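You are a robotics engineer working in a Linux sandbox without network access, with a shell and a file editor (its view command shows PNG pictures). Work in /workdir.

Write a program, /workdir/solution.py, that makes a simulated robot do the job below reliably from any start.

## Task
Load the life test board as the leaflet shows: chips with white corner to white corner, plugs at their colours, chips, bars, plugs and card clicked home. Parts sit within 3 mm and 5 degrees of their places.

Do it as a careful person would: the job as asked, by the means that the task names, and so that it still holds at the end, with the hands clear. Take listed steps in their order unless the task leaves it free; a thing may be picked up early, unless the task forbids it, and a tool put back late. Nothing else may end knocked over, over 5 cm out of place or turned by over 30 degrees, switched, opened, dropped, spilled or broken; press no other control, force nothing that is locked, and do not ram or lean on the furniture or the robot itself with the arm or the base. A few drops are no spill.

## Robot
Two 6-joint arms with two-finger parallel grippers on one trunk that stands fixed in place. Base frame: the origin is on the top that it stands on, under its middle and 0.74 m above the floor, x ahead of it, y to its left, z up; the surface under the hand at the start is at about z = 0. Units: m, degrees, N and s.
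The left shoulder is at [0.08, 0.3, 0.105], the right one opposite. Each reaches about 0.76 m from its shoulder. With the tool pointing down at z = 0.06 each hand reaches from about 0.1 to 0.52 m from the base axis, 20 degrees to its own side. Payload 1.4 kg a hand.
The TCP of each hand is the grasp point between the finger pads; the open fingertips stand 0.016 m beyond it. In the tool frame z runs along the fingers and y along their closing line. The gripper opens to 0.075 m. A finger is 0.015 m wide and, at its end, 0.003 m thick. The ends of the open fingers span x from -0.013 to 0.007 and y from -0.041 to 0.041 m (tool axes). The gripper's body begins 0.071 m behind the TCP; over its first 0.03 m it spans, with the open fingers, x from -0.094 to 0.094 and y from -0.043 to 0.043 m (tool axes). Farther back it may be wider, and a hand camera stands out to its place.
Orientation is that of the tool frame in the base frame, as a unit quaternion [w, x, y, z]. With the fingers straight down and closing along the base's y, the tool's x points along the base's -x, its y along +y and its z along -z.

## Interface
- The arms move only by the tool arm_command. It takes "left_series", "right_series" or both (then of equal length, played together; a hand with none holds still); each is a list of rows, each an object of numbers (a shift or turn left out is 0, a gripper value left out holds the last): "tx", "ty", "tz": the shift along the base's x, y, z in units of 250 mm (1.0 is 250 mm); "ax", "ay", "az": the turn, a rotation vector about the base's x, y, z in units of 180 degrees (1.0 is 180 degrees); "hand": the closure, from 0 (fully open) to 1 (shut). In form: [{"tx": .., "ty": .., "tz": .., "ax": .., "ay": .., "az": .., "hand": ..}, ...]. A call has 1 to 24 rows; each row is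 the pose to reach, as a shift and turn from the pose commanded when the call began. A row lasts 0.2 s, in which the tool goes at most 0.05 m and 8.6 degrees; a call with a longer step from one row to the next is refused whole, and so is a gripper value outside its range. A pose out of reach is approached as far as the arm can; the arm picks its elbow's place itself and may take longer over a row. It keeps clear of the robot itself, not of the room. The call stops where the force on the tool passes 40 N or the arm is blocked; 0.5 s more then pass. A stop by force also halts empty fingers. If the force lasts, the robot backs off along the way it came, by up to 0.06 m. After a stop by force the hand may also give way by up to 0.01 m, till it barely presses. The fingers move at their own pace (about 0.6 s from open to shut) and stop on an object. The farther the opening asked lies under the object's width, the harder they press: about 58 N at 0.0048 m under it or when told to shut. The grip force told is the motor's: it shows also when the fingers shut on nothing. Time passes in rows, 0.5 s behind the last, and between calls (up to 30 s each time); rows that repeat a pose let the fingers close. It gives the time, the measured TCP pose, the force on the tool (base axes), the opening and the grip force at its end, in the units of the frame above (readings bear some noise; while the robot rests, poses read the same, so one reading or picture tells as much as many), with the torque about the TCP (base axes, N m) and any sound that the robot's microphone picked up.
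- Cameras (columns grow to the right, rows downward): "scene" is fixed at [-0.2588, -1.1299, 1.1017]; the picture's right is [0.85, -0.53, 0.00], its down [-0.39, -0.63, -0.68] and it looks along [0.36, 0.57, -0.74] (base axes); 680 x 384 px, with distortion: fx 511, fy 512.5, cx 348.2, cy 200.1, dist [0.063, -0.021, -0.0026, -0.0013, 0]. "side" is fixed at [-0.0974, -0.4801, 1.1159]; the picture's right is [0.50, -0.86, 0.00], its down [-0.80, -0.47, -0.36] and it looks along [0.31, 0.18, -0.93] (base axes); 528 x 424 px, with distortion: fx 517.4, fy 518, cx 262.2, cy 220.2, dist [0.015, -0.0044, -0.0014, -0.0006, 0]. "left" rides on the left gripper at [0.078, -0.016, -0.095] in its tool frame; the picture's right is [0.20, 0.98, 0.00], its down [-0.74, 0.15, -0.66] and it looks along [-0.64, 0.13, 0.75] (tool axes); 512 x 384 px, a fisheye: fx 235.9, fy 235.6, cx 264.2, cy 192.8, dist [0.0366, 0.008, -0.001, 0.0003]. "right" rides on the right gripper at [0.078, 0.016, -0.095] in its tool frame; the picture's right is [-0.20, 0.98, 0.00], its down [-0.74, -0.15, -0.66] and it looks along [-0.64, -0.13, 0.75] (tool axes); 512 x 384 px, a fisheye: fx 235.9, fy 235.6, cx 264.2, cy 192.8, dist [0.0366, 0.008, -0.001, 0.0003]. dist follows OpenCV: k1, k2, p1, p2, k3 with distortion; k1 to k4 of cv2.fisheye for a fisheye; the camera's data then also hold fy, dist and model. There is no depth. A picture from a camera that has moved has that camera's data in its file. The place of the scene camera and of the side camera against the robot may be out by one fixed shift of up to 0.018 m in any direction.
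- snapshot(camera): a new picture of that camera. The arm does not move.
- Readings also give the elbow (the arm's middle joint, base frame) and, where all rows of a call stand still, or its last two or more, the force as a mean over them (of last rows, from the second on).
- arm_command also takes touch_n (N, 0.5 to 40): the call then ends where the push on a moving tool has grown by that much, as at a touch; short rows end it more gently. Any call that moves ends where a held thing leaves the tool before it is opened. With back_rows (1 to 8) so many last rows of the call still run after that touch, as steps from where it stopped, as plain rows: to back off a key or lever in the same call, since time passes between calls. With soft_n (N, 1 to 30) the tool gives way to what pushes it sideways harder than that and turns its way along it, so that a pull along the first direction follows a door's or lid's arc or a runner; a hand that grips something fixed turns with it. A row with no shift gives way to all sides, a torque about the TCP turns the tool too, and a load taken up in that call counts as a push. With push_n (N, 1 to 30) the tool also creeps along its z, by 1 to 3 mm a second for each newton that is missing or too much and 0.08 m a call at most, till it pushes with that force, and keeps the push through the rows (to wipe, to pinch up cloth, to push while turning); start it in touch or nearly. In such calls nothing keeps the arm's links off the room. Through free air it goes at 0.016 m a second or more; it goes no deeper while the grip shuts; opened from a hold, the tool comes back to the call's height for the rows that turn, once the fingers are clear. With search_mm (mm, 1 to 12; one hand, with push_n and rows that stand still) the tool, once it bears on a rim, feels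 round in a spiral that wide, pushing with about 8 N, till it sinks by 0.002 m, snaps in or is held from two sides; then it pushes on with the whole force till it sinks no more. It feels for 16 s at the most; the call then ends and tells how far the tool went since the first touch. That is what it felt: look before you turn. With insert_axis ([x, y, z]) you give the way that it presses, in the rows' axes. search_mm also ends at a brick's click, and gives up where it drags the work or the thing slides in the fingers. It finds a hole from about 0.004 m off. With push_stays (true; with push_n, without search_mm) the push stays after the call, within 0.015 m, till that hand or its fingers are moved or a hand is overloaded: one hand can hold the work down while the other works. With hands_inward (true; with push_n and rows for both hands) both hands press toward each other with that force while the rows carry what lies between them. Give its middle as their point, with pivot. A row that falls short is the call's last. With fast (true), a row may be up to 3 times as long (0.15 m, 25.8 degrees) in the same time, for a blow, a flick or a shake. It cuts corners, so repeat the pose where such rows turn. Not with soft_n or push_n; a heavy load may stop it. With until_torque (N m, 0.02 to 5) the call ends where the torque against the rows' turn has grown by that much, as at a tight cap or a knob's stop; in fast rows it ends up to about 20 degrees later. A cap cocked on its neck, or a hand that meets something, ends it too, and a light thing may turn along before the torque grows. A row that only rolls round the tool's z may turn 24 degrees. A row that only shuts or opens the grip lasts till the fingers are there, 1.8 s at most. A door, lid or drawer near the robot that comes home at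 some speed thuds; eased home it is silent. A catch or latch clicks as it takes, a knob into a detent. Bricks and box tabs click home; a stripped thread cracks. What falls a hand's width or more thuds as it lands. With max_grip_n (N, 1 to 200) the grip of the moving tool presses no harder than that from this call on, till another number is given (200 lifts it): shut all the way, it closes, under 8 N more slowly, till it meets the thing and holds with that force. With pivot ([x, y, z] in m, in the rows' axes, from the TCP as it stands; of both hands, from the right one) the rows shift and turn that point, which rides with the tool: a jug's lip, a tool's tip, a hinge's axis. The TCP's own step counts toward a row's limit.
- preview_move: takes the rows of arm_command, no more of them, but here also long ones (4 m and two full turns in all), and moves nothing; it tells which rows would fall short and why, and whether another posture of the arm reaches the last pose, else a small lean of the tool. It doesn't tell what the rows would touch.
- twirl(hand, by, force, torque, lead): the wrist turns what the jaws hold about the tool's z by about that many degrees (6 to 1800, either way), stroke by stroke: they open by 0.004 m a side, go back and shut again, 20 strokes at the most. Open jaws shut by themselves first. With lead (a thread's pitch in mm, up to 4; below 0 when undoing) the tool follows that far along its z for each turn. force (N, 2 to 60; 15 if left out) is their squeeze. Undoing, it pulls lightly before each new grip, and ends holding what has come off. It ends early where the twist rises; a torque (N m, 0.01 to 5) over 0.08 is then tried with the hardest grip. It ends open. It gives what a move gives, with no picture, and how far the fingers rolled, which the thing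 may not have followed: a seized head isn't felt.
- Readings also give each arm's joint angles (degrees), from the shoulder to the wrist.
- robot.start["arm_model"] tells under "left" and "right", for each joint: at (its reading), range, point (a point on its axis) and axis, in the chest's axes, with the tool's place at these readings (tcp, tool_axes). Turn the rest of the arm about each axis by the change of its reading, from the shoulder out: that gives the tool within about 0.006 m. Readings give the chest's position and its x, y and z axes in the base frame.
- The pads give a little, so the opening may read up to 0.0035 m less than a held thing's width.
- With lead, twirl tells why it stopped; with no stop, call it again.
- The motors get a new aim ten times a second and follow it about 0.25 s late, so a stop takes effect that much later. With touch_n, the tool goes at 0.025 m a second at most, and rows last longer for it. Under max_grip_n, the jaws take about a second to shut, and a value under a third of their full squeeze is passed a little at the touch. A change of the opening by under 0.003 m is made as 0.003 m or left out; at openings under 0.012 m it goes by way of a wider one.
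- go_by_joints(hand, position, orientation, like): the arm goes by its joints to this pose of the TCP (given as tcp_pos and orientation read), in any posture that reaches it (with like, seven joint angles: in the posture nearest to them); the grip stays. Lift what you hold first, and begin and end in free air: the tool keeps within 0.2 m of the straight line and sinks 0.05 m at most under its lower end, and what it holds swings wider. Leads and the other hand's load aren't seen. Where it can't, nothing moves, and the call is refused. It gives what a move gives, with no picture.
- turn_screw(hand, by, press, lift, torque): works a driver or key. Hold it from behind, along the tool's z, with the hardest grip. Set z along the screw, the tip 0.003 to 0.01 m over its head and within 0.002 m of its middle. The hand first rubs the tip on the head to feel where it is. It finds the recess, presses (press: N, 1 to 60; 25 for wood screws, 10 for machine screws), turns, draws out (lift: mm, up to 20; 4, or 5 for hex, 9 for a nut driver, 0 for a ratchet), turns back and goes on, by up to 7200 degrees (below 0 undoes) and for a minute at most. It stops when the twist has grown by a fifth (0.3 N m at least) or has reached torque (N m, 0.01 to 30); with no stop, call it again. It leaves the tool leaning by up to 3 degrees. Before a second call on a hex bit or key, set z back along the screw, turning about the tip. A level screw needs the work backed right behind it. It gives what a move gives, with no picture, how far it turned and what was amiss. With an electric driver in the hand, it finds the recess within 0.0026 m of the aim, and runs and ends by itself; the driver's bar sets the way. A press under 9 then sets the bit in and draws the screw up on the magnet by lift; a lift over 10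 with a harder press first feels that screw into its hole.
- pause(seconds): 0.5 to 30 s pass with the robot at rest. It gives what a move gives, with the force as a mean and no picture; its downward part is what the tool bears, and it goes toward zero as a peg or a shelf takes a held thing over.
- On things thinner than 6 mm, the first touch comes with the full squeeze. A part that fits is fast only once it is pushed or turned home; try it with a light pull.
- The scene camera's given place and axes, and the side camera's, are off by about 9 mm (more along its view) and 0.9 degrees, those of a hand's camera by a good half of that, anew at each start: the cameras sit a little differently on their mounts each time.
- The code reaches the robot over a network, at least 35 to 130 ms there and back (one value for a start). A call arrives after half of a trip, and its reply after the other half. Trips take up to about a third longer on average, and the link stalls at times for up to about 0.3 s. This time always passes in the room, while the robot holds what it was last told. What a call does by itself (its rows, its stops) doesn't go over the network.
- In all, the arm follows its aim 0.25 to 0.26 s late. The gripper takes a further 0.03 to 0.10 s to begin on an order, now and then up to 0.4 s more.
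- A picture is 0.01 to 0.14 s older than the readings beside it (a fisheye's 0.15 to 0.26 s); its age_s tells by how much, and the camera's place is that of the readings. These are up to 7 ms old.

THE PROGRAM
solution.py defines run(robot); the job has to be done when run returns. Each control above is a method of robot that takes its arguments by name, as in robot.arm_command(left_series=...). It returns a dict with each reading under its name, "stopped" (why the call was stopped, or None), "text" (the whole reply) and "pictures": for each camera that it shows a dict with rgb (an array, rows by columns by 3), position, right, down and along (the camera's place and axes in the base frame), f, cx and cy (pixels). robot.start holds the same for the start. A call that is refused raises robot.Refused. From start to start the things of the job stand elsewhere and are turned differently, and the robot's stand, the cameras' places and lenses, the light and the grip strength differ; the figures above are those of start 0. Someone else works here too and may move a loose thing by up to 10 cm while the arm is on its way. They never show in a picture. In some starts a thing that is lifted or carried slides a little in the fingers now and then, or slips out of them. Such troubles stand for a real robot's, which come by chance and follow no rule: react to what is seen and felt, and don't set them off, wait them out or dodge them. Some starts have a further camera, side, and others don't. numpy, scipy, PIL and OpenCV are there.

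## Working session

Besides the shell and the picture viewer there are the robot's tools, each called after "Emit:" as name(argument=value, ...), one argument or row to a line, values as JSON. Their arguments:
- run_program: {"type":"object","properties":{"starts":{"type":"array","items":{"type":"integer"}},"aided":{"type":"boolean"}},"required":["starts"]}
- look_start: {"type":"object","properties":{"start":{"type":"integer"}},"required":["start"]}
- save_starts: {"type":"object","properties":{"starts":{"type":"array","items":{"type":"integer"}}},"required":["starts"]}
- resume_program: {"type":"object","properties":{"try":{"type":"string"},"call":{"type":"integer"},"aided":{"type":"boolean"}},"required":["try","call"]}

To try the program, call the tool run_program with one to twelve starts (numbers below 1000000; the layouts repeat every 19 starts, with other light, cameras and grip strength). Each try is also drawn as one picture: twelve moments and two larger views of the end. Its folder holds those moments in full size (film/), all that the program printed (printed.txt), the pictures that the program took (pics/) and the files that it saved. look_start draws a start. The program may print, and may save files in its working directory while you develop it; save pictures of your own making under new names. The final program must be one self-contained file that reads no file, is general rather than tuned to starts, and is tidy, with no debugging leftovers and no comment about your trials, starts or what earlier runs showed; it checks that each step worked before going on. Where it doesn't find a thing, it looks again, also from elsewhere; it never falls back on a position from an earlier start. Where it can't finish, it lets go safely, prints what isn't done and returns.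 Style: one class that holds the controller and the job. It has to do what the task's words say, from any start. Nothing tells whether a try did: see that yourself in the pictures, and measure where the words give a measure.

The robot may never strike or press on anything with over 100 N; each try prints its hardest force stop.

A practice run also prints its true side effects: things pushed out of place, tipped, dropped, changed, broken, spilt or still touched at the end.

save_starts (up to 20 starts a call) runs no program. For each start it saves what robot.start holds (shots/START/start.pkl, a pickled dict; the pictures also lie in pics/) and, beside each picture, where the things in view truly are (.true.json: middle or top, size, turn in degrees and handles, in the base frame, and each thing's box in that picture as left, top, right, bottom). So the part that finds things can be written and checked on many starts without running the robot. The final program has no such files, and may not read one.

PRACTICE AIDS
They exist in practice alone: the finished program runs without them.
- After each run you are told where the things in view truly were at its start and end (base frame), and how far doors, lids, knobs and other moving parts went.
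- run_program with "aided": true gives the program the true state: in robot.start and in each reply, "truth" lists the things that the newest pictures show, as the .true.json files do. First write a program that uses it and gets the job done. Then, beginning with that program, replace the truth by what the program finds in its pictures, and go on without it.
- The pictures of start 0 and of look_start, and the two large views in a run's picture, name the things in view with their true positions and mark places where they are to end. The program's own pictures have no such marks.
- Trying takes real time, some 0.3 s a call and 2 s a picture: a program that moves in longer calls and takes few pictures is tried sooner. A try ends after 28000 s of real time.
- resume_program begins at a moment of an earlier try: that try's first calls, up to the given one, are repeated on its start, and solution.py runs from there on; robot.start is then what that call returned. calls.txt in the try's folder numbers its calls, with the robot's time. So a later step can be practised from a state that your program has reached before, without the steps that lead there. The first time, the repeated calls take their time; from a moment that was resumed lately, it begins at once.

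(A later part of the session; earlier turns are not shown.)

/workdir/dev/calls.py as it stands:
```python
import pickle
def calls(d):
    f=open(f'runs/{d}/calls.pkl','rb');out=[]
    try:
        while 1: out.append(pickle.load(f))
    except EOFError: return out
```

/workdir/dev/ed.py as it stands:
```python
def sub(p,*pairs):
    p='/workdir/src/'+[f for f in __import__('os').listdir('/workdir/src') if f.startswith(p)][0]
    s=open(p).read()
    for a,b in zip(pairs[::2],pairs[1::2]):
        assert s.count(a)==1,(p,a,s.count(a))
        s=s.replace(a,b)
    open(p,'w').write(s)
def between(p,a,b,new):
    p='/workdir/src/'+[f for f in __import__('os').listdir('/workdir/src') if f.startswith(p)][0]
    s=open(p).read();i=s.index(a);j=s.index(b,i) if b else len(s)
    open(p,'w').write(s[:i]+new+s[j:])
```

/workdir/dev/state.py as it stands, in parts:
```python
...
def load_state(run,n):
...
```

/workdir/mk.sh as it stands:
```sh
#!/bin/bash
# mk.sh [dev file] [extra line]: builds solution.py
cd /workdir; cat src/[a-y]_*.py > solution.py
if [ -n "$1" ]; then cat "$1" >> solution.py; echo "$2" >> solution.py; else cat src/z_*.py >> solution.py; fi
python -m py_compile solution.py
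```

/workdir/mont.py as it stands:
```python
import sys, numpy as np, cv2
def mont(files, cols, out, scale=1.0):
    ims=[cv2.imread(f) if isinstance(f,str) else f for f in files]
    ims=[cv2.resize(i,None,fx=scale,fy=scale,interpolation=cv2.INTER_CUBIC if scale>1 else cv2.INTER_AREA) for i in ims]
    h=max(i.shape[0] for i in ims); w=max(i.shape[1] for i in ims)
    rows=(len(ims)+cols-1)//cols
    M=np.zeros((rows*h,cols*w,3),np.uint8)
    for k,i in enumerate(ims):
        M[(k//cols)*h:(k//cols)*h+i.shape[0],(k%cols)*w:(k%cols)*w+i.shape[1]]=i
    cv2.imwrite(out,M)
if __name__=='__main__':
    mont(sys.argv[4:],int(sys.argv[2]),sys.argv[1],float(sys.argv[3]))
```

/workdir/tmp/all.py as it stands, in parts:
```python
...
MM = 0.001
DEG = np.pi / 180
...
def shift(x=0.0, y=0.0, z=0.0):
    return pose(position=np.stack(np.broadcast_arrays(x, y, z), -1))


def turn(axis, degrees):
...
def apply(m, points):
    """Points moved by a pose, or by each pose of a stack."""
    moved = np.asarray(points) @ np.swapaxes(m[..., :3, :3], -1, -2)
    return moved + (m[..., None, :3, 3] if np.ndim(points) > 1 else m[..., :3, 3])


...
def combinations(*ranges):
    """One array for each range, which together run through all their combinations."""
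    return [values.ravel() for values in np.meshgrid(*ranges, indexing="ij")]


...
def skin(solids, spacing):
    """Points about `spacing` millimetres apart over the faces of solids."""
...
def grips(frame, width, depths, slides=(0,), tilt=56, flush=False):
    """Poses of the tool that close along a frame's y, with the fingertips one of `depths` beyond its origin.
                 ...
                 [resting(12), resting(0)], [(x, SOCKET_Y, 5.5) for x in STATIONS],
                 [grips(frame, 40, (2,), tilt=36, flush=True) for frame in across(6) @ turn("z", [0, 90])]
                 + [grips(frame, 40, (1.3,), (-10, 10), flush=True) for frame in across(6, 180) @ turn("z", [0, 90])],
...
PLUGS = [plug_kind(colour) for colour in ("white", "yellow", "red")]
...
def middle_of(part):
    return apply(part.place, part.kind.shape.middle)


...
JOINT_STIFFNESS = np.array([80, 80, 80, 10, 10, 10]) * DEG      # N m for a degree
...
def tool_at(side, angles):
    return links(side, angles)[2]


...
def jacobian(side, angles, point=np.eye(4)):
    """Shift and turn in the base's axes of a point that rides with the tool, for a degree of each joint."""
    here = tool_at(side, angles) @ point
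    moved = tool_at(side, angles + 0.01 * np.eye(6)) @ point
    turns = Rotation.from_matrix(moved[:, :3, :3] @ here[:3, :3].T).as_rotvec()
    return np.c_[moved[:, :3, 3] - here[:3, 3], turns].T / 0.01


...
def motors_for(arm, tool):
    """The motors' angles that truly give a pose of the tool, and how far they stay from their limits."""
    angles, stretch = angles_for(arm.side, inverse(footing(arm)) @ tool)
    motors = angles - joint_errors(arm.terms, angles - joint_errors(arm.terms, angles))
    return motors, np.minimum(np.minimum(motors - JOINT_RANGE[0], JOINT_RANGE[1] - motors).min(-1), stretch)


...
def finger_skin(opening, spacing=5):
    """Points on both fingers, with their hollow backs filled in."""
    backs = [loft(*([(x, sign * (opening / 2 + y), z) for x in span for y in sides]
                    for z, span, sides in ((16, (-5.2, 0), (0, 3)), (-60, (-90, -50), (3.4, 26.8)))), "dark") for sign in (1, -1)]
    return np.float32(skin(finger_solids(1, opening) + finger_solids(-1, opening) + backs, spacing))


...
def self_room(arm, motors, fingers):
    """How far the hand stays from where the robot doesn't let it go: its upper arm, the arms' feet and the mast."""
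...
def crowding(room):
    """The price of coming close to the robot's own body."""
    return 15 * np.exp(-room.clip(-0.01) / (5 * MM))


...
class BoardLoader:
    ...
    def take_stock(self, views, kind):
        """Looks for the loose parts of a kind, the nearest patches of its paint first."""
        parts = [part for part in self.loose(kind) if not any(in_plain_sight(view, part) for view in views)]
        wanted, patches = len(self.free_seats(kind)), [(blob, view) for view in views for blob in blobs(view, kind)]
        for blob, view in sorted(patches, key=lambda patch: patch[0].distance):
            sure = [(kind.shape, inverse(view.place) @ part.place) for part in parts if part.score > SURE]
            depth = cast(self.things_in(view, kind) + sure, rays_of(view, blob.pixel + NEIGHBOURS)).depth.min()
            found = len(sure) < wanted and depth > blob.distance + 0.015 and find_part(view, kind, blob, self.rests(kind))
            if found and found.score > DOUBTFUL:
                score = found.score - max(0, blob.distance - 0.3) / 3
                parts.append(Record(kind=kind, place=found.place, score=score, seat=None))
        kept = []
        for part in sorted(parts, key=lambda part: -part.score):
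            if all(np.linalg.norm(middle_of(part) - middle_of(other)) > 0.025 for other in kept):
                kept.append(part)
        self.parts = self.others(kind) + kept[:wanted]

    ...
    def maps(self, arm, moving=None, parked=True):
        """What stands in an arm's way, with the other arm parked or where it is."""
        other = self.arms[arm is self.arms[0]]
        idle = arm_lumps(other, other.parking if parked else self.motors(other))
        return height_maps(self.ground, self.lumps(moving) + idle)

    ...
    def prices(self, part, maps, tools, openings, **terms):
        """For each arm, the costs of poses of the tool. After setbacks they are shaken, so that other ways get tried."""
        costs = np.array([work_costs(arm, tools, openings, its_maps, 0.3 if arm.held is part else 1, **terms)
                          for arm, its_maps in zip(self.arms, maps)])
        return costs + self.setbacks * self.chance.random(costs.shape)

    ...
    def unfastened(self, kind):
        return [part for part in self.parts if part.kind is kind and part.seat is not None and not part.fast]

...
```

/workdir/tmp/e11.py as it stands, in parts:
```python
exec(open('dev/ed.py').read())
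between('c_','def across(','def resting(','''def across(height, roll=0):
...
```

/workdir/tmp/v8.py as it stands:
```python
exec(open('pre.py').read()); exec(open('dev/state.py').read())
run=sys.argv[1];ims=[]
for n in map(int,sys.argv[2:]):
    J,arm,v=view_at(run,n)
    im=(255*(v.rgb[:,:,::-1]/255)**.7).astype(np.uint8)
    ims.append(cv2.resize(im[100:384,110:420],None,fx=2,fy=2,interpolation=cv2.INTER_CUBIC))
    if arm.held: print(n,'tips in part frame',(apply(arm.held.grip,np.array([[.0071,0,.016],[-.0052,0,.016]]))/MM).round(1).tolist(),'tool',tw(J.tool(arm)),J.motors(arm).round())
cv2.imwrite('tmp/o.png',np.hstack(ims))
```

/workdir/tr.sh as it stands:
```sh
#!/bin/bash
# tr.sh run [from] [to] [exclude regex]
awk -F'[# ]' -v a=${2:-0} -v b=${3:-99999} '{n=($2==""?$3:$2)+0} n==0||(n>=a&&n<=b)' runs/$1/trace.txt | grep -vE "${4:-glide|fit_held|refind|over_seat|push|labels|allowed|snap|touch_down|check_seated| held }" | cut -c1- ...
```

```bash
cd /workdir; python - <<'E'
exec(open('dev/ed.py').read())
sub('c_','grips(frame, 40, (2,), tilt=36','grips(frame, 40, (0.8,), tilt=36')
sub('n_','''            if all(np.linalg.norm(middle_of(part) - middle_of(other)) > 0.025 for other in kept):''',
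'''            if all(np.hypot(*(apply(other.place, kind.skin) - middle_of(part)).T[:2]).min() > 0.012 for other in kept):''')
E
for r in 016_start19 017_start20 019_start45 019_start48 025_start91 026_start88 026_start91 031_start117; do echo == $r; grep -B2 -A1 -E "left the tool" runs/$r/trace.txt | cut -c1-110; done
```

```text
== 016_start19
 #822 arm_command {'right hand out of reach, approached as far as the arm can': "row 2 (row 2: the arm can't t
#822 t896 glide touch off [4.2 -1. -34.] rot [1.4 -1.7 -1.] F [-5.4, 1.8, 6.5]
 #823 arm_command {'stopped': 'stopped in row 1 (right hand): the held thing left the tool; the commanded pose
END cpu 98 missing [0, 0, 0, 1, 1, 1, 1]
== 017_start20
#149 t167 glide free off [-0.1 0. 0.5] rot [-0.1 0.1 0.4] F [0.3, -0.2, 0.7]
#150 t168 glide touch off [-0.5 -0.1 1.8] rot [-0.1 0.1 0.] F [-1.2, -1.4, 3.6]
 #152 arm_command {'stopped': 'stopped in row 5 (right hand): the held thing left the tool; the commanded pose
#153 TROUBLE Trouble('the move was stopped') < load step pick rise glide send
== 019_start45
#745 t887 fit_held [0.5 0. 1.4 -0. -0.6 -0.3] w13.0 m0.89
#745 t887 plan yellow plug (187,-596,0,y-151) price 7.0 right held w14 tilt 20>20 to (188,-348,18,y90) seat
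 #746 arm_command {'stopped': 'stopped in row 8 (right hand): the held thing left the tool; the commanded pose
#747 TROUBLE Trouble('the move was stopped') < load step insert enter go_to travel send
== 019_start48
#79 t95 glide free off [-0.6 0.3 -0.1] rot [0. 0. 0.1] F [1.4, -1.3, 1.4]
#80 t96 glide touch off [0.9 0.2 0.3] rot [0. -0.3 -0.4] F [0.5, -1.3, 1.1]
 #82 arm_command {'stopped': 'stopped in row 5 (left hand): the held thing left the tool; the commanded pose i
#83 TROUBLE Trouble('the move was stopped') < load step pick rise glide send
--
#121 t148 glide free off [-0.2 0.6 0.1] rot [-0. -0.1 -0.2] F [0.0, 0.6, 1.5]
#122 t149 glide touch off [-0.2 -0.7 -0.8] rot [0.1 0.1 0.1] F [0.6, 0.1, 1.1]
 #124 arm_command {'stopped': 'stopped in row 5 (right hand): the held thing left the tool; the commanded pose
#125 TROUBLE Trouble('the move was stopped') < load step pick rise glide send
== 025_start91
#292 t448 fit_held [0.2 1.7 0.4 -0.1 -0.4 -0.] w43.6 m0.91
#292 t448 plan heat sink (7,546,0,y79) price 1.3 left held w44 tilt 0>0 to (209,121,32,y-89) seat
 #293 arm_command {'stopped': 'stopped in row 7 (left hand): the held thing left the tool; the commanded pose 
#294 TROUBLE Trouble('the move was stopped') < load step insert enter go_to travel send
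--
#467 t688 glide free off [-0.1 -1.1 -0.4] rot [-0.1 0.2 0.1] F [0.9, -1.1, 0.5]
#468 t689 glide touch off [0.1 -0.1 0.2] rot [-0.2 0.3 -0.2] F [0.7, 0.6, 1.4]
 #470 arm_command {'stopped': 'stopped in row 5 (left hand): the held thing left the tool; the commanded pose 
#471 TROUBLE Trouble('the move was stopped') < load step pick rise glide send
== 026_start88
#996 t1033 fit_held [-0.8 0.4 2.6 0.9 1.5 0.6] w13.3 m0.93
#996 t1033 plan yellow plug (366,-280,0,y150) price 7.5 right held w14 tilt 6>6 to (365,-105,0,y-120) spot
 #997 arm_command {'stopped': 'stopped in row 15 (right hand): the held thing left the tool; the commanded pos
#998 TROUBLE Trouble('the move was stopped') < load step put_down go_to travel send
== 026_start91
#292 t304 glide free off [-0.1 0.2 0.2] rot [-0.1 0.1 0.1] F [0.6, 0.1, 1.1]
#293 t305 glide touch off [0.9 0.8 -0.] rot [-0.2 0.1 0.2] F [0.7, 0.7, 1.2]
 #295 arm_command {'stopped': 'stopped in row 5 (left hand): the held thing left the tool; the commanded pose 
#296 TROUBLE Trouble('the move was stopped') < load step pick rise glide send
--
#855 t971 glide free off [-0.3 0. -0.3] rot [0. -0.1 -0.1] F [1.1, 0.0, 0.8]
#856 t972 glide touch off [-0.5 0.1 -0.1] rot [-0.2 -0.1 0.2] F [-0.5, 0.2, 1.1]
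 #857 arm_command {'stopped': 'stopped in row 1 (right hand): the held thing left the tool; the commanded pose
#858 TROUBLE Trouble('the move was stopped') < load step pick set_fingers send
== 031_start117
#533 t590 glide free off [-0.5 0.3 -0.5] rot [0.2 0. 0.1] F [0.4, -0.7, -0.3]
#534 t591 glide touch off [0.3 -0.6 0.5] rot [0. 0.2 -0.2] F [0.3, -0.1, 0.4]
 #536 arm_command {'stopped': 'stopped in row 5 (right hand): the held thing left the tool; the commanded pose
#537 TROUBLE Trouble('the move was stopped') < load step pick rise glide send
```

```bash
cd /workdir; rm -rf runs/030*/pics runs/031*/pics; ./mk.sh dev/trace.py
```

```text
(no output)
```

Emit:
run_program(
  starts=[144,147,148,118,121,122],
)

```text
start 144: the program ran to its end; ended at 1593 s after 1219 calls; force stops 0; side effects: none; picture: runs/034_start144/film.png
truly, at the start (base frame, m): heat sink middle [0.264, 0.476, 0.013], turned -95.0 degrees; heat sink middle [0.321, 0.673, 0.013], turned -119.0 degrees; heat sink middle [0.35, 0.358, 0.013], turned 3.0 degrees; ceramic chip middle [0.107, 0.595, 0.017], turned -80.0 degrees; clamp bar middle [0.214, -0.087, 0.006], turned -85.0 degrees; red load plug middle [0.013, -0.16, 0.007], turned -78.0 degrees; ceramic chip middle [0.12, 0.521, 0.017], turned -80.0 degrees; clamp bar middle [0.3, -0.166, 0.006], turned -99.0 degrees; yellow load plug middle [0.05, 0.138, 0.007], turned -96.0 degrees; ceramic chip middle [0.132, 0.447, 0.017], turned -80.0 degrees; clamp bar middle [0.248, -0.265, 0.006], turned -47.0 degrees; white load plug middle [0.057, -0.088, 0.007], turned 32.0 degrees; pattern card middle [0.255, 0.003, 0.032], turned -72.0 degrees; board leaflet middle [0.525, 0.198, 0.133], turned -80.0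 degrees; card block middle [0.255, 0.005, 0.007], turned -72.0 degrees; plug carrier middle [0.13, -0.085, 0.005], turned -90.0 degrees
truly, at the end (base frame, m): 
Not done: 1 x red plug
Not done: 1 x pattern card

start 147: the program ran to its end; ended at 1296 s after 955 calls; force stops 0; side effects: none; picture: runs/034_start147/film.png
truly, at the start (base frame, m): heat sink middle [0.442, 0.554, 0.013], turned -95.0 degrees; heat sink middle [-0.031, 0.502, 0.013], turned 80.0 degrees; heat sink middle [0.314, 0.401, 0.013], turned 141.0 degrees; ceramic chip middle [0.19, 0.605, 0.017], turned -96.0 degrees; clamp bar middle [0.315, -0.092, 0.006], turned -108.0 degrees; red load plug middle [-0.059, -0.082, 0.007], turned 26.0 degrees; ceramic chip middle [0.183, 0.53, 0.017], turned -96.0 degrees; clamp bar middle [0.225, -0.163, 0.006], turned 99.0 degrees; yellow load plug middle [0.062, 0.141, 0.007], turned 70.0 degrees; ceramic chip middle [0.175, 0.456, 0.017], turned -96.0 degrees; clamp bar middle [0.193, -0.262, 0.006], turned 95.0 degrees; white load plug middle [0.025, -0.096, 0.007], turned -30.0 degrees; pattern card middle [0.3, -0.018, 0.032], turned -123.0 degrees; board leaflet middle [0.508, 0.107, 0.133], turned -83.0 degrees; chip stand middle [0.183, 0.53, 0.006], turned -96.0 degrees; card block middle [0.301, -0.017, 0.007], turned -123.0 degrees
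truly, at the end (base frame, m): heat sink middle [0.205, 0.28, 0.045], turned -90.0 degrees; heat sink middle [0.206, 0.2, 0.045], turned -90.0 degrees; heat sink middle [0.207, 0.119, 0.045], turned 90.0 degrees; ceramic chip middle [0.206, 0.28, 0.028], turned -90.0 degrees; clamp bar middle [0.206, 0.28, 0.064], turned -89.0 degrees; red load plug middle [0.139, 0.278, 0.037], turned 90.0 degrees; ceramic chip middle [0.206, 0.2, 0.028], turned -90.0 degrees; clamp bar middle [0.206, 0.2, 0.064], turned -90.0 degrees; yellow load plug middle [0.139, 0.2, 0.032], turned -89.0 degrees; ceramic chip middle [0.206, 0.12, 0.028], turned -90.0 degrees; clamp bar middle [0.206, 0.12, 0.064], turned -90.0 degrees; white load plug middle [0.139, 0.12, 0.032], turned -90.0 degrees; pattern card middle [0.3, -0.018, 0.032], turned -123.0 degrees; chip stand middle [0.183, 0.53, 0.006], turned -96.0 degrees
Not done: 1 x red plug
Not done: 1 x pattern card

start 148: the program ran to its end; ended at 1271 s after 991 calls; force stops 0; side effects: none; picture: runs/034_start148/film.png
truly, at the start (base frame, m): heat sink middle [0.38, 0.646, 0.013], turned -157.0 degrees; heat sink middle [0.324, 0.468, 0.013], turned -94.0 degrees; heat sink middle [0.008, 0.546, 0.013], turned 78.0 degrees; ceramic chip middle [0.152, 0.624, 0.017], turned -90.0 degrees; clamp bar middle [0.264, -0.074, 0.006], turned -96.0 degrees; red load plug middle [-0.014, -0.119, 0.007], turned 155.0 degrees; ceramic chip middle [0.152, 0.549, 0.017], turned -90.0 degrees; clamp bar middle [0.26, -0.144, 0.006], turned -62.0 degrees; yellow load plug middle [0.108, 0.004, 0.007], turned -91.0 degrees; ceramic chip middle [0.152, 0.474, 0.017], turned -90.0 degrees; clamp bar middle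 [0.28, -0.237, 0.006], turned -15.0 degrees; white load plug middle [0.176, 0.025, 0.007], turned 95.0 degrees; pattern card middle [0.292, -0.024, 0.032], turned -91.0 degrees; board leaflet middle [0.509, 0.078, 0.133], turned -77.0 degrees; card block middle [0.292, -0.023, 0.007], turned -91.0 degrees; chip stand middle [0.152, 0.549, 0.006], turned -90.0 degrees
truly, at the end (base frame, m): heat sink middle [0.207, 0.28, 0.045], turned -90.0 degrees; heat sink middle [0.206, 0.12, 0.045], turned -90.0 degrees; heat sink middle [0.206, 0.2, 0.045], turned -90.0 degrees; clamp bar middle [0.206, 0.2, 0.064], turned -90.0 degrees; red load plug middle [0.139, 0.279, 0.033], turned 90.0 degrees; clamp bar middle [0.206, 0.28, 0.064], turned -89.0 degrees; yellow load plug middle [0.14, 0.2, 0.032], turned -90.0 degrees; ceramic chip middle [0.206, 0.2, 0.028], turned -90.0 degrees; clamp bar middle [0.206, 0.12, 0.064], turned 90.0 degrees; white load plug middle [0.139, 0.12, 0.032], turned -90.0 degrees; pattern card middle [0.206, 0.066, 0.046], turned -89.0 degrees; chip stand middle [0.152, 0.549, 0.006], turned -90.0 degrees

start 118: the program ran to its end; ended at 1050 s after 819 calls; force stops 0; side effects: none; picture: runs/034_start118/film.png
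truly, at the start (base frame, m): heat sink middle [0.379, 0.073, 0.013], turned 102.0 degrees; heat sink middle [0.138, 0.088, 0.013], turned 105.0 degrees; heat sink middle [0.298, -0.132, 0.013], turned 55.0 degrees; ceramic chip middle [0.197, 0.001, 0.017], turned -124.0 degrees; clamp bar middle [0.272, -0.606, 0.006], turned -101.0 degrees; red load plug middle [-0.005, -0.633, 0.007], turned -5.0 degrees; ceramic chip middle [0.155, -0.061, 0.017], turned -124.0 degrees; clamp bar middle [0.389, -0.686, 0.006], turned -89.0 degrees; yellow load plug middle [0.126, -0.618, 0.007], turned 109.0 degrees; ceramic chip middle [0.113, -0.123, 0.017], turned -124.0 degrees; clamp bar middle [0.305, -0.76, 0.006], turned 160.0 degrees; white load plug middle [0.189, -0.6, 0.018], turned -87.0 degrees; pattern card middle [0.386, -0.552, 0.032], turned -104.0 degrees; board leaflet middle [0.539, -0.235, 0.133], turned -111.0 degrees; card block middle [0.386, -0.55, 0.007], turned -104.0 degrees; chip stand middle [0.155, -0.061, 0.006], turned -124.0 degrees
truly, at the end (base frame, m): heat sink middle [0.255, -0.351, 0.045], turned 90.0 degrees; heat sink middle [0.256, -0.27, 0.045], turned 90.0 degrees; heat sink middle [0.256, -0.43, 0.045], turned 90.0 degrees; ceramic chip middle [0.256, -0.35, 0.028], turned -90.0 degrees; clamp bar middle [0.256, -0.27, 0.064], turned -90.0 degrees; red load plug middle [0.189, -0.27, 0.033], turned -90.0 degrees; ceramic chip middle [0.256, -0.43, 0.028], turned -90.0 degrees; clamp bar middle [0.256, -0.43, 0.064], turned -90.0 degrees; yellow load plug middle [0.189, -0.35, 0.033], turned -90.0 degrees; ceramic chip middle [0.256, -0.27, 0.028], turned -90.0 degrees; clamp bar middle [0.256, -0.35, 0.064], turned -90.0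 degrees; white load plug middle [0.189, -0.43, 0.032], turned -89.0 degrees; pattern card middle [0.256, -0.484, 0.046], turned 90.0 degrees; plug carrier middle [0.189, -0.6, 0.005], turned -87.0 degrees

start 121: the program ran to its end; ended at 894 s after 741 calls; force stops 0; side effects: none; picture: runs/034_start121/film.png
truly, at the start (base frame, m): heat sink middle [0.205, 0.159, 0.013], turned -116.0 degrees; heat sink middle [0.385, -0.303, 0.013], turned -175.0 degrees; heat sink middle [0.368, -0.108, 0.013], turned -59.0 degrees; ceramic chip middle [0.239, 0.025, 0.017], turned -99.0 degrees; clamp bar middle [0.365, -0.665, 0.006], turned -178.0 degrees; red load plug middle [0.307, -0.679, 0.007], turned -175.0 degrees; ceramic chip middle [0.228, -0.049, 0.017], turned -99.0 degrees; clamp bar middle [0.25, -0.586, 0.006], turned 53.0 degrees; yellow load plug middle [0.086, -0.566, 0.018], turned -88.0 degrees; ceramic chip middle [0.217, -0.123, 0.017], turned -99.0 degrees; clamp bar middle [0.251, -0.678, 0.006], turned -172.0 degrees; white load plug middle [0.037, -0.587, 0.007], turned 174.0 degrees; pattern card middle [0.381, -0.533, 0.032], turned -107.0 degrees; board leaflet middle [0.562, -0.448, 0.133], turned -83.0 degrees; card block middle [0.382, -0.532, 0.007], turned -107.0 degrees; chip stand middle [0.228, -0.049, 0.006], turned -99.0 degrees
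truly, at the end (base frame, m): heat sink middle [0.255, -0.431, 0.045], turned 90.0 degrees; heat sink middle [0.256, -0.35, 0.045], turned -90.0 degrees; heat sink middle [0.257, -0.271, 0.045], turned -90.0 degrees; ceramic chip middle [0.256, -0.35, 0.028], turned -90.0 degrees; clamp bar middle [0.256, -0.35, 0.064], turned -90.0 degrees; red load plug middle [0.189, -0.27, 0.032], turned -90.0 degrees; ceramic chip middle [0.256, -0.43, 0.028], turned -90.0 degrees; clamp bar middle [0.256, -0.27, 0.064], turned 90.0 degrees; yellow load plug middle [0.189, -0.35, 0.033], turned -90.0 degrees; ceramic chip middle [0.256, -0.27, 0.028], turned -90.0 degrees; clamp bar middle [0.256, -0.43, 0.064], turned -90.0 degrees; white load plug middle [0.19, -0.43, 0.032], turned -89.0 degrees; pattern card middle [0.256, -0.484, 0.046], turned -90.0 degrees; plug carrier middle [0.088, -0.621, 0.005], turned -88.0 degrees

start 122: the program ran to its end; ended at 774 s after 686 calls; force stops 1, the hardest at 40 N; side effects: none; picture: runs/034_start122/film.png
truly, at the start (base frame, m): heat sink middle [0.339, 0.07, 0.013], turned 21.0 degrees; heat sink middle [0.195, 0.083, 0.013], turned 79.0 degrees; heat sink middle [0.346, -0.187, 0.013], turned -141.0 degrees; ceramic chip middle [0.162, -0.022, 0.017], turned -106.0 degrees; clamp bar middle [0.352, -0.535, 0.006], turned -159.0 degrees; red load plug middle [0.098, -0.68, 0.018], turned -115.0 degrees; ceramic chip middle [0.14, -0.094, 0.017], turned -106.0 degrees; clamp bar middle [0.322, -0.623, 0.006], turned -103.0 degrees; yellow load plug middle [0.146, -0.581, 0.018], turned -115.0 degrees; ceramic chip middle [0.119, -0.165, 0.017], turned -106.0 degrees; clamp bar middle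 [0.477, -0.601, 0.006], turned -33.0 degrees; white load plug middle [0.111, -0.508, 0.007], turned 154.0 degrees; pattern card middle [0.241, -0.562, 0.032], turned -97.0 degrees; board leaflet middle [0.575, -0.273, 0.133], turned -77.0 degrees; card block middle [0.242, -0.56, 0.007], turned -97.0 degrees; chip stand middle [0.14, -0.094, 0.006], turned -106.0 degrees
truly, at the end (base frame, m): heat sink middle [0.255, -0.35, 0.045], turned -90.0 degrees; heat sink middle [0.256, -0.27, 0.045], turned 90.0 degrees; heat sink middle [0.256, -0.43, 0.045], turned -90.0 degrees; ceramic chip middle [0.256, -0.35, 0.028], turned -90.0 degrees; clamp bar middle [0.256, -0.35, 0.064], turned -90.0 degrees; red load plug middle [0.189, -0.27, 0.033], turned 90.0 degrees; ceramic chip middle [0.256, -0.27, 0.028], turned -90.0 degrees; clamp bar middle [0.256, -0.27, 0.064], turned -90.0 degrees; yellow load plug middle [0.189, -0.35, 0.033], turned -91.0 degrees; ceramic chip middle [0.256, -0.43, 0.028], turned -90.0 degrees; clamp bar middle [0.256, -0.43, 0.064], turned -90.0 degrees; white load plug middle [0.189, -0.43, 0.032], turned -90.0 degrees; pattern card middle [0.256, -0.484, 0.047], turned -90.0 degrees; plug carrier middle [0.122, -0.63, 0.005], turned -115.0 degrees; card block middle [0.242, -0.561, 0.007], turned -97.0 degrees
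```

```bash
cd /workdir; python sum.py 034_start144:420:9999 034_start147:640:9999 034_start148:640:9999 | cut -c1-420; python sum.py 034_start122 034_start118 034_start121 034_start144:0:420 034_start147:0:640 034_start148:0:640| grep -E "==|\[|\{|inf" | cut -c1-300
```

```text
== 034_start144
p-5.7 *snap 
#433 clamp(304,-169,0,y81) 9.8L >SL14 p-5.7 *snap 
#468 white(51,-79,7,y33) 21.3R >TR2 
#496 white(225,-91,7,y2) 17.2R >TR41 
#520 white(190,-70,0,y-120) 2.4L >SL9 rim-1.3 p-0.3 p-2.9 *snap 
#575 yellow(63,135,7,y-97) 21.9R >TR2 
#602 yellow(185,-57,7,y23) 17.9R >TR57 
#627 yellow(225,-70,0,y180) 2.8L >SL2 rim0.5 p-0.2 p-0.1 p-2.7 *snap 
#690 red(25,-159,7,y-78) 31.3R >TR14 
#719 red(181,-60,7,y43) 25.4R >TR57 
#743 red(260,-70,0,y180) 10.9R >SR34 {#759 a'stopped in row 5 (right hand): the held thin} [#760 the move was stopped <send] 
#828 survey 
#828 red(141,-95,7,y94) infL 
#900 survey 
#900 red(177,-91,7,y-85) infL 
#972 survey 
#972 red(177,-92,7,y-85) infL 
#1044 survey 
#1044 red(141,-94,7,y95) 36.6R >TR55 
#1072 red(190,-35,0,y-150) 13.1R [#1076 the part needs another grip <pick] 
#1077 red(193,-34,28,y-150,UD) infL 
#1145 survey 
#1145 red(191,-35,28,y29,UD) infL 
#1217 survey 
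END cpu 247 MB 351 missing [0, 0, 0, 0, 0, 1, 1]
== 034_start147
#640 red(-66,-66,7,y26) 33.1R >TR41 
#668 red(190,-70,0,y-120) 12.2R >SR35 rim0.6 p-0.9 p-1.5 {#715 athe arm would meet the robot's body; short by} {#730 athe arm would meet the robot's body; short by} [#732 a pose is out of reach <send] {#745 athe arm would meet the robot's body; short by} [#749 the part doesn't click <make_fast] {#756 athe arm would meet the robot's body; short by} [#760 the part doesn't click <make_fast] [#763 the part doesn't sit in
#764 red(139,280,26,y-90) 39.7R >TR50 
#788 red(260,-70,0,y-150) 17.0R >TR36 
#812 red(190,-35,0,y-120) 17.9L >TL9 
#840 red(260,-70,0,y150) 19.6R >TR35 
#867 red(225,0,0,y30) 18.9R >SR36 rim0.1 p-0.2 p-0.5 p-1.8 {#922 athe arm would meet the robot's body; short by} {#935 athe arm would meet the robot's body; short by} [#939 the part doesn't click <make_fast] {#946 athe arm would meet the robot's body; short by} [#950 the part doesn't click <make_fast] [#953 the part doesn't sit in its seat <check_seated] 
END cpu 177 MB 348 missing [0, 0, 0, 0, 0, 1, 1]
== 034_start148
*snap 
#648 red(-18,-132,7,y155) 30.2L [#652 the part isn't where it was <refind] 
#653 red(-97,-163,7,y168) 40.3R >TR12 
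#683 red(221,-92,7,y18) 27.9R >TR56 
#706 red(190,-70,0,y120) 12.2R >SR36 rim-0. p0.1 p-0.1 p0.3 p0.2 p-0.1 p-0.1 p-0.1 p-0.1 p-0.1 p-0.1 p-0.1 p-0.1 p-0.2 p-0.3 p-0.2 [#854 the part doesn't enter its seat <enter] >TR36 
#864 red(190,-70,0,y30) 15.4R >SR35 rim-0. p0. p-1.8 {#911 athe arm would meet the robot's body; short by} [#934 the part doesn't click <make_fast] *snap 
#946 pattern(293,-22,4,y89) 1.7L >SL1 rim0. p-3.7 *snap 
END cpu 178 MB 373 missing [0, 0, 0, 0, 0, 0, 0]
== 034_start122
#182 chip(118,-160,12,y-16) 2.4R [#186 the part needs another grip <pick] 
END cpu 87 MB 434 missing [0, 0, 0, 0, 0, 0, 0]
== 034_start118
#410 clamp(304,-760,0,y159) 5.0R >SR28 p-5.1 {#442 athe arm would meet the robot's body; short by} *snap, pop *snap 
#548 yellow(120,-525,0,y90) 2.6R [#552 the part needs another grip <pick] 
END cpu 135 MB 378 missing [0, 0, 0, 0, 0, 0, 0]
== 034_start121
#230 heat(370,-106,0,y121) 1.0R [#234 the part isn't where it was <refind] 
END cpu 106 MB 367 missing [0, 0, 0, 0, 0, 0, 0]
== 034_start144
END cpu 247 MB 351 missing [0, 0, 0, 0, 0, 1, 1]
== 034_start147
END cpu 177 MB 348 missing [0, 0, 0, 0, 0, 1, 1]
== 034_start148
END cpu 178 MB 373 missing [0, 0, 0, 0, 0, 0, 0]
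```

```bash
cd /workdir; W=170 ./tr.sh 034_start147 700 763 "glide free|refind|labels|fit_held"; W=170 ./tr.sh 034_start148 900 946 "glide free|refind|labels|fit_held"
```

```text
#701 t927 glide touch off [0.4 1.4 6.2] rot [0. -0.6 -0.] F [0.2, -1.2, 1.5]
#703 t928 over_seat [-1.6 0.3 7.1 0.1 0.5 0.1] m0.90
#703 t928 touch_down red plug [0. 0. 0.] [-1.6 0.3 -0.9 0.1 0.5 0.1]
#704 t929 glide touch off [-0.4 -1.2 -3.7] rot [-0. 0.2 -0.] F [0.1, -3.1, -1.1]
#706 t930 over_seat [-0.3 0.1 11.9 0.1 0.2 0.] m0.90
#709 t934 glide touch off [0.9 2.3 6.4] rot [0.1 -0.5 -0.1] F [-0.1, -0.6, 1.8]
#711 t935 over_seat [-1.6 0.3 6.5 0.2 0.5 0.] m0.87
#711 t935 touch_down red plug [0.8 -0.1 0.] [-1.7 0.4 -1.5 0.2 0.5 0.]
#712 t936 glide touch off [-0.1 1.4 7.] rot [0.1 -0.5 -0.2] F [0.6, -1.7, 4.7]
#714 t938 over_seat [-1.8 0.4 5.6 -0. 0.4 0.] m0.87
 #715 arm_command {'right hand out of reach, approached as far as the arm can': "row 10 (row 10: the arm would meet the robot's body; short by 0.006 m and 1.0 degrees)"}
#718 t943 push 0N off [0.7 -0.1 0.2] F [-1.0, -0.8, -1.6]
#720 t946 glide touch off [-0.4 0.4 2.5] rot [0.1 -0.5 -0.1] F [0.6, -2.9, -0.6]
#727 t969 check_seated red plug [0.6 0.6 -1. -1.6 1.9 0.6] m0.87
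 #730 arm_command {'left hand out of reach, approached as far as the arm can': "row 3 (row 3: the arm would meet the robot's body; short by 0.004 m and 0.0 degrees)"}
#732 TROUBLE Trouble('a pose is out of reach') < load step make_fast glide send
#733 t976 glide touch off [0.8 -1. -0.4] rot [-0.1 -0.3 -0.3] F [0.7, 0.3, -0.9]
#740 t998 check_seated red plug [-3.3 0.1 3.4 0. 1.2 1.6] m0.91
#743 t1002 glide touch off [-0.9 2. 10.1] rot [0.1 -1.1 -0.1] F [0.7, 5.5, 3.0]
#744 t1006 push 10N off [-0.2 -4.5 -4.5] F [0.4, 2.4, 11.1]
 #745 arm_command {'right hand out of reach, approached as far as the arm can': "row 10 (row 10: the arm would meet the robot's body; short by 0.006 m and 1.0 degrees)"}
#748 t1012 push 0N off [1.3 -2.2 0.2] F [1.3, 1.6, -0.4]
#749 t1013 glide touch off [0.4 -0.2 3.5] rot [0.1 -0.5 -0.1] F [-0.6, -3.4, -0.5]
#749 TROUBLE Trouble("the part doesn't click") < load step make_fast
#752 t1016 check_seated red plug [-2.2 0.5 3.7 -0.5 8.2 0.4] m0.93
#755 t1020 glide touch off [1.3 0.7 7.5] rot [-0. -0.5 0.1] F [0.3, -1.4, 5.4]
 #756 arm_command {'right hand out of reach, approached as far as the arm can': "row 13 (row 13: the arm would meet the robot's body; short by 0.005 m and 1.0 degrees)"}
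#759 t1025 push 0N off [-0.2 0.1 0.9] F [-0.8, -2.7, 0.2]
#760 t1027 glide touch off [-0. 0. 0.4] rot [-0.1 -0.4 0.1] F [0.4, -4.8, -1.9]
#760 TROUBLE Trouble("the part doesn't click") < load step make_fast
#763 TROUBLE Trouble("the part doesn't sit in its seat") < load step make_fast check_seated
END cpu 177 MB 348 missing [0, 0, 0, 0, 0, 1, 1]
#901 t1141 over_seat [0.6 1.6 15.6 -0.1 -0.4 0.1] m0.76
#904 t1145 glide touch off [0.6 1.7 6.] rot [0.3 -0.5 -0.1] F [1.0, 1.8, 3.9]
#906 t1146 over_seat [1.5 -0.1 6.2 -0.4 -0.5 0.1] m0.90
#906 t1146 touch_down red plug [-0.8 -0.7 0.] [1.5 -0.1 -1.8 -0.4 -0.5 0.1]
#907 t1147 glide touch off [-0.2 1. 7.] rot [0. -0.5 0.1] F [-0.4, -1.9, 2.0]
#909 t1148 over_seat [1.4 -0.1 5.8 0. -0.6 -0.] m0.92
#910 t1152 push 10N off [-0.5 -1.4 -2.7] F [-0.3, 0.3, 6.8]
 #911 arm_command {'right hand out of reach, approached as far as the arm can': "row 13 (row 13: the arm would meet the robot's body; short by 0.004 m and 1.0 degrees)"}
#914 t1158 push 0N off [-0.7 0.2 -0.9] F [0.6, 6.1, 2.2]
#916 t1161 glide touch off [1. -0.5 3.1] rot [0.1 -0.4 -0.] F [-0.5, -3.6, -1.9]
#923 t1184 check_seated red plug [-0.8 0.2 -1.7 2.3 -1.2 -0.4] m0.67
#926 t1187 glide touch off [-0.4 0. 5.5] rot [0.4 0.2 -0.] F [0.0, -2.5, 8.1]
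#927 t1189 push 10N off [-0.2 -1.9 -1.3] F [-0.2, -1.4, 7.6]
#928 t1191 push 18N off [1.2 -4.1 -3.3] F [-1.3, 1.1, 14.4]
#929 t1192 push 25N off [1.1 -5.2 -4.2] F [-1.9, 1.2, 22.4]
#930 t1194 push 31N off [0.6 -5.7 -4.7] F [-1.7, 1.3, 27.0]
#931 t1195 push 36N off [0.7 -6.4 -5.2] F [-1.6, 1.0, 34.9]
#933 t1202 push 0N off [0.9 -1.4 -1.5] F [-0.9, -0.9, 0.1]
#934 t1204 glide touch off [0.5 0. -0.3] rot [-0. -0.3 -0.3] F [-0.3, -0.9, -1.1]
#934 TROUBLE Trouble("the part doesn't click") < load step make_fast
#937 t1205 check_seated red plug [-0.7 -0.2 -1.5 3.3 -4.9 0.] m0.77
#940 t1209 glide touch off [0.5 -0.3 2.8] rot [-0.1 0. 0.1] F [0.4, -0.6, 7.0]
#941 t1210 push 10N off [-0.1 -1.8 -0.7] F [-0.5, 2.9, 8.2]
#942 t1212 push 18N off [-0. -1.8 -1.3] F [-0.2, 0.3, 15.0]
#943 t1213 push 25N off [-0.2 -2.6 -1.8] F [-1.5, 0.0, 23.5]
 #944 arm_command {'heard': 'snap'}
#944 t1215 push 31N off [-0.5 -2.8 -2.8] F [-1.9, 2.4, 28.4]
#945 t1219 push 0N off [-0.8 1.7 -0.2] F [0.5, -0.6, 1.6]
#946 t1220 glide touch off [0.7 0.6 0.2] rot [0. -0.2 0.2] F [1.4, 0.2, 0.0]
#946 t1220 plan pattern card (293,-22,4,y89) price 1.7 left skew0 open62 w44 tilt 7>7 to (207,67,18,y90) seat
END cpu 178 MB 373 missing [0, 0, 0, 0, 0, 0, 0]
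```

```bash
cd /workdir; cat > tmp/y5.py <<'E'
exec(open('pre.py').read()); exec(open('dev/state.py').read())
run,n,n2=sys.argv[1],int(sys.argv[2]),int(sys.argv[3])
J=load_state(run,n2)
for arm in J.arms:
  if arm.barred:
    b=np.array(arm.barred);arm.barred=[]
    print(arm.side,self_room(arm,b+arm.bias,finger_skin(0))/MM);print(np.c_[tool_at(arm.side,b+arm.bias)[:,:3,3]*1000,b].round())
J=load_state(run,n);self=J;print([a.terms for a in J.arms])
part=J.unfastened(PLUGS[2])[0]
top = shift(z=part.kind.skin[:, 2].max())
yaw, pitch = combinations(np.arange(0, 360, 15), np.arange(-49, 50, 7))
tips = top @ turn("z", yaw) @ turn("y", 180 - pitch) @ shift(-MM, 0, -0.016)
tools = shift(z=0.006) @ part.place @ tips
costs = self.prices(part, [self.maps(arm) for arm in self.arms], tools, 6)
for s,i in sorted(zip(*np.nonzero(np.isfinite(costs))),key=lambda k:costs[k])[:22]:
    arm=J.arms[s];m=motors_for(arm,tools[i])[0]
    tq=-jacobian(arm.side,m,shift(MM,0,.016))[2]/DEG/JOINT_STIFFNESS
    r=self_room(arm,m+np.outer([0,10,20,30],tq),finger_skin(0))
    print(arm.side,yaw[i],pitch[i],costs[s,i].round(1),(costs[s,i]+crowding(r[1:]).mean()).round(1),(r/MM).round(),m.round())
E
python tmp/y5.py 034_start147 720 955
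```

```text
left [-2.946]
[[134. 265.  56. -63. -20. 143.  73.  80.  27.]]
right [10.656  6.591  3.98  10.159  3.281  4.511]
[[127. 256.  22.  81.  52.  55.  44.  83.  -6.]
 [122. 216. -11.  82.  55.  55.  53.  84.  -6.]
 [124. 250.  26.  84.  53.  52.  49.  93.   8.]
 [127. 251.  19.  82.  53.  55.  45.  84.  -6.]
 [123. 248.  26.  84.  53.  52.  48.  93.   8.]
 [122. 250.  31.  84.  52.  53.  47.  93.   8.]]
[array([ 0.573,  0.492,  0.123,  2.876,  0.941, -0.79 ,  0.321, -0.012,  1.424, -0.152, 12.762,  0.751, -2.506,  0.182, -0.83 ]), array([ 0.181,  0.082,  0.389,  1.674,  0.982, -0.267,  0.398, -0.007,  0.602, -0.099,  7.807,  2.052, -3.271, -0.168, -1.06 ])]
right 180 35 3.3 37.4 [27.  8. -6. -6.] [82. 49. 50. 43. 83. -6.]
right 165 35 3.3 45.4 [26. -3. -6. -6.] [84. 49. 50. 43. 93.  8.]
right 165 42 3.5 48.5 [27. -4. -6. -6.] [84. 41. 68. 26. 94.  8.]
right 150 42 3.9 74.0 [ 21. -12.  -6.  -6.] [ 87.  44.  63.  32. 106.  21.]
right 210 42 4.8 38.2 [29. 18. -6. -6.] [ 77.  50.  52.  42.  61. -34.]
right 150 49 5.1 75.3 [ 18. -12.  -6.  -6.] [ 88.  38.  76.  17. 109.  20.]
right 165 49 5.2 29.2 [28. -1. -6.  8.] [84. 36. 81. 12. 95.  7.]
right 180 42 5.9 29.7 [29.  9. -6. -1.] [81. 41. 68. 26. 82. -5.]
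right 195 42 11.5 36.2 [28. 15. -6. -2.] [ 79.  44.  63.  31.  71. -19.]
left 0 -21 17.3 31.4 [-0.  2.  1. -1.] [-63. -21. 141.  75.  80.  27.]
left 15 -14 23.3 77.4 [-2. -4. -6. -8.] [-50. -25. 141.  75.  84.  26.]
left 15 -7 27.3 90.2 [ -1.  -2.  -6. -10.] [-46. -33. 142.  74.  86.  31.]
```

```bash
cd /workdir; W=100 ./tr.sh 034_start148 706 907 "glide|labels|over_seat|push" | awk '!/fit_held/ || (++k<6)'; python tmp/v8.py 034_start148 741 906; grep -h "check_seated" runs/03*/trace.txt | grep -vE "chip|heat" | cut -c1-90
```

```text
#706 t944 plan red plug (190,-70,0,y120) price 12.2 right skew0 open32 w14 tilt 34>34 to (139,281,18
#710 t953 refind moved 5.3 (191,-65,-1,y122) dz-0.6 0.86
#714 t956 refind moved 1.8 (190,-64,-1,y122) dz-0.8 0.85
#721 t963 fit_held [-1.9 0. 1.4 0.3 1.1 0.3] w12.9 m0.83
#721 t963 plan red plug (190,-64,0,y122) price 10.8 right held w14 tilt 36>36 to (139,281,18,y90) se
#724 t971 fit_held [-2. -0.1 1.6 0.1 0.8 -0.2] w12.9 m0.84
#728 t975 fit_held [-0.8 -0.2 1.1 0.1 1.4 0.8] w12.9 m0.88
#733 t980 fit_held [-1.1 -0.1 1.4 0.1 0.9 0.5] w12.9 m0.85
#733 t980 touch_down red plug RIM [7. 4.3 -0. -0.2 -1.2 -0.2]
#736 t982 fit_held [-1.1 -0.1 1.4 0.1 0.9 0.5] w12.9 m0.84
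#741 t987 touch_down red plug [0. 0. 0.] [4. 2.7 0.1 -0.3 -1. 0.4]
#749 t994 touch_down red plug [-1.9 -1.3 0.] [4.4 1.1 -0.1 0.3 -1.5 0.5]
#757 t1001 touch_down red plug [-3. -1.9 0.] [2. -2.2 0.3 -0.4 -1.6 0.1]
#765 t1008 touch_down red plug [-3. -0.8 0.] [2.7 -2.7 0.2 -0.1 -1.6 0.]
#773 t1016 touch_down red plug [-3. 0.6 0.] [2.3 -2.6 -0.1 0.6 -1.4 -0.2]
#781 t1022 touch_down red plug [-3. 1.9 0.] [1.9 -0.4 -0.1 -0.1 -1.2 -0.2]
#789 t1029 touch_down red plug [-3. 2.1 0.] [-0.2 0.3 -0.1 0.1 -0.8 -0.1]
#797 t1036 touch_down red plug [-2.6 1.5 0.] [1. 2.3 -0.1 0. -1.1 0.2]
#805 t1043 touch_down red plug [-2.8 0.1 0.] [0.7 1.2 -0.1 -0.1 -0.8 0.1]
#813 t1050 touch_down red plug [-2.8 -0.8 0.] [0.9 -0.6 -0.1 -0.3 -1.2 0.2]
#821 t1056 touch_down red plug [-3.5 -1. 0.] [0.7 -1.2 -0.1 -0.1 -1. 0.1]
#829 t1063 touch_down red plug [-3.8 -0.5 0.] [-1.2 -0.9 -0.1 -0.1 -0.6 0.]
#837 t1069 touch_down red plug [-3. -0.3 0.] [-0.2 -1. -0.2 0.1 -0.6 -0.]
#845 t1076 touch_down red plug [-2.3 0.7 0.] [1.2 -1.4 -0.3 -0. -1.2 -0.1]
#853 t1083 touch_down red plug [-2.5 1.5 0.] [-1.5 1. -0.2 0. -0.3 0.1]
#854 TROUBLE Trouble("the part doesn't enter its seat") < load step insert enter
#855 t1086 plan red plug (190,-64,0,y122) price 19.2 right held w14 tilt 36>36 to (190,-70,0,y30) sp
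#864 t1100 plan red plug (190,-70,0,y30) price 15.4 right skew0 open32 w14 tilt 34>34 to (139,281,18
#867 t1106 refind moved 2.5 (189,-72,1,y30) dz0.7 0.85
#871 t1109 refind moved 1.2 (188,-71,1,y29) dz1.0 0.86
#878 t1115 plan red plug (188,-71,0,y29) price 9.3 right held w14 tilt 35>35 to (139,281,18,y90) sea
#890 t1132 touch_down red plug RIM [6.8 3.1 -0. 0. -0.6 -0.2]
#898 t1139 touch_down red plug [0. 0. 0.] [1.8 1.5 0. -0.1 -0.6 0.1]
#906 t1146 touch_down red plug [-0.8 -0.7 0.] [1.5 -0.1 -1.8 -0.4 -0.5 0.1]
END cpu 178 MB 373 missing [0, 0, 0, 0, 0, 0, 0]
741 tips in part frame [[-2.9, 0.1, 17.0], [7.0, 0.1, 24.1]] tool [ 138.4  276.8   60.2 -106.1  106.5   35.1] [81. 49. 52. 42. 83. -6.]
906 tips in part frame [[-3.8, 0.0, 16.0], [6.3, 0.2, 23.0]] tool [ 140.9  274.5   56.9 -106.9  107.6   32.9] [81. 51. 49. 45. 84. -7.]
#782 t1052 check_seated red plug [-1.9 0.8 2.3 -3. 1.3 0.1] m0.86
#794 t1068 check_seated red plug [-2.2 0.7 0.7 -0.8 5.9 0.1] m0.90
#806 TROUBLE Trouble("the part doesn't sit in its seat") < load step make_fast check_seate
#896 t1207 check_seated red plug [-2.8 0.3 2.2 -0.1 0.4 1.4] m0.76
#908 t1225 check_seated red plug [-1.5 0.4 1.8 1.8 5. -0.2] m0.90
#453 t544 check_seated clamp bar [0.1 0.8 0.5 0.3 0.2 -0.5] m0.92
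#727 t969 check_seated red plug [0.6 0.6 -1. -1.6 1.9 0.6] m0.87
#740 t998 check_seated red plug [-3.3 0.1 3.4 0. 1.2 1.6] m0.91
#752 t1016 check_seated red plug [-2.2 0.5 3.7 -0.5 8.2 0.4] m0.93
#763 TROUBLE Trouble("the part doesn't sit in its seat") < load step make_fast check_seate
#931 t1256 check_seated red plug [2.6 -0.7 3.9 1.1 -0.9 0.8] m0.97
#942 t1271 check_seated red plug [2.2 -0.7 3.4 -0.2 -6.6 0.6] m0.90
#953 TROUBLE Trouble("the part doesn't sit in its seat") < load step make_fast check_seate
#923 t1184 check_seated red plug [-0.8 0.2 -1.7 2.3 -1.2 -0.4] m0.67
#937 t1205 check_seated red plug [-0.7 -0.2 -1.5 3.3 -4.9 0.] m0.77
```

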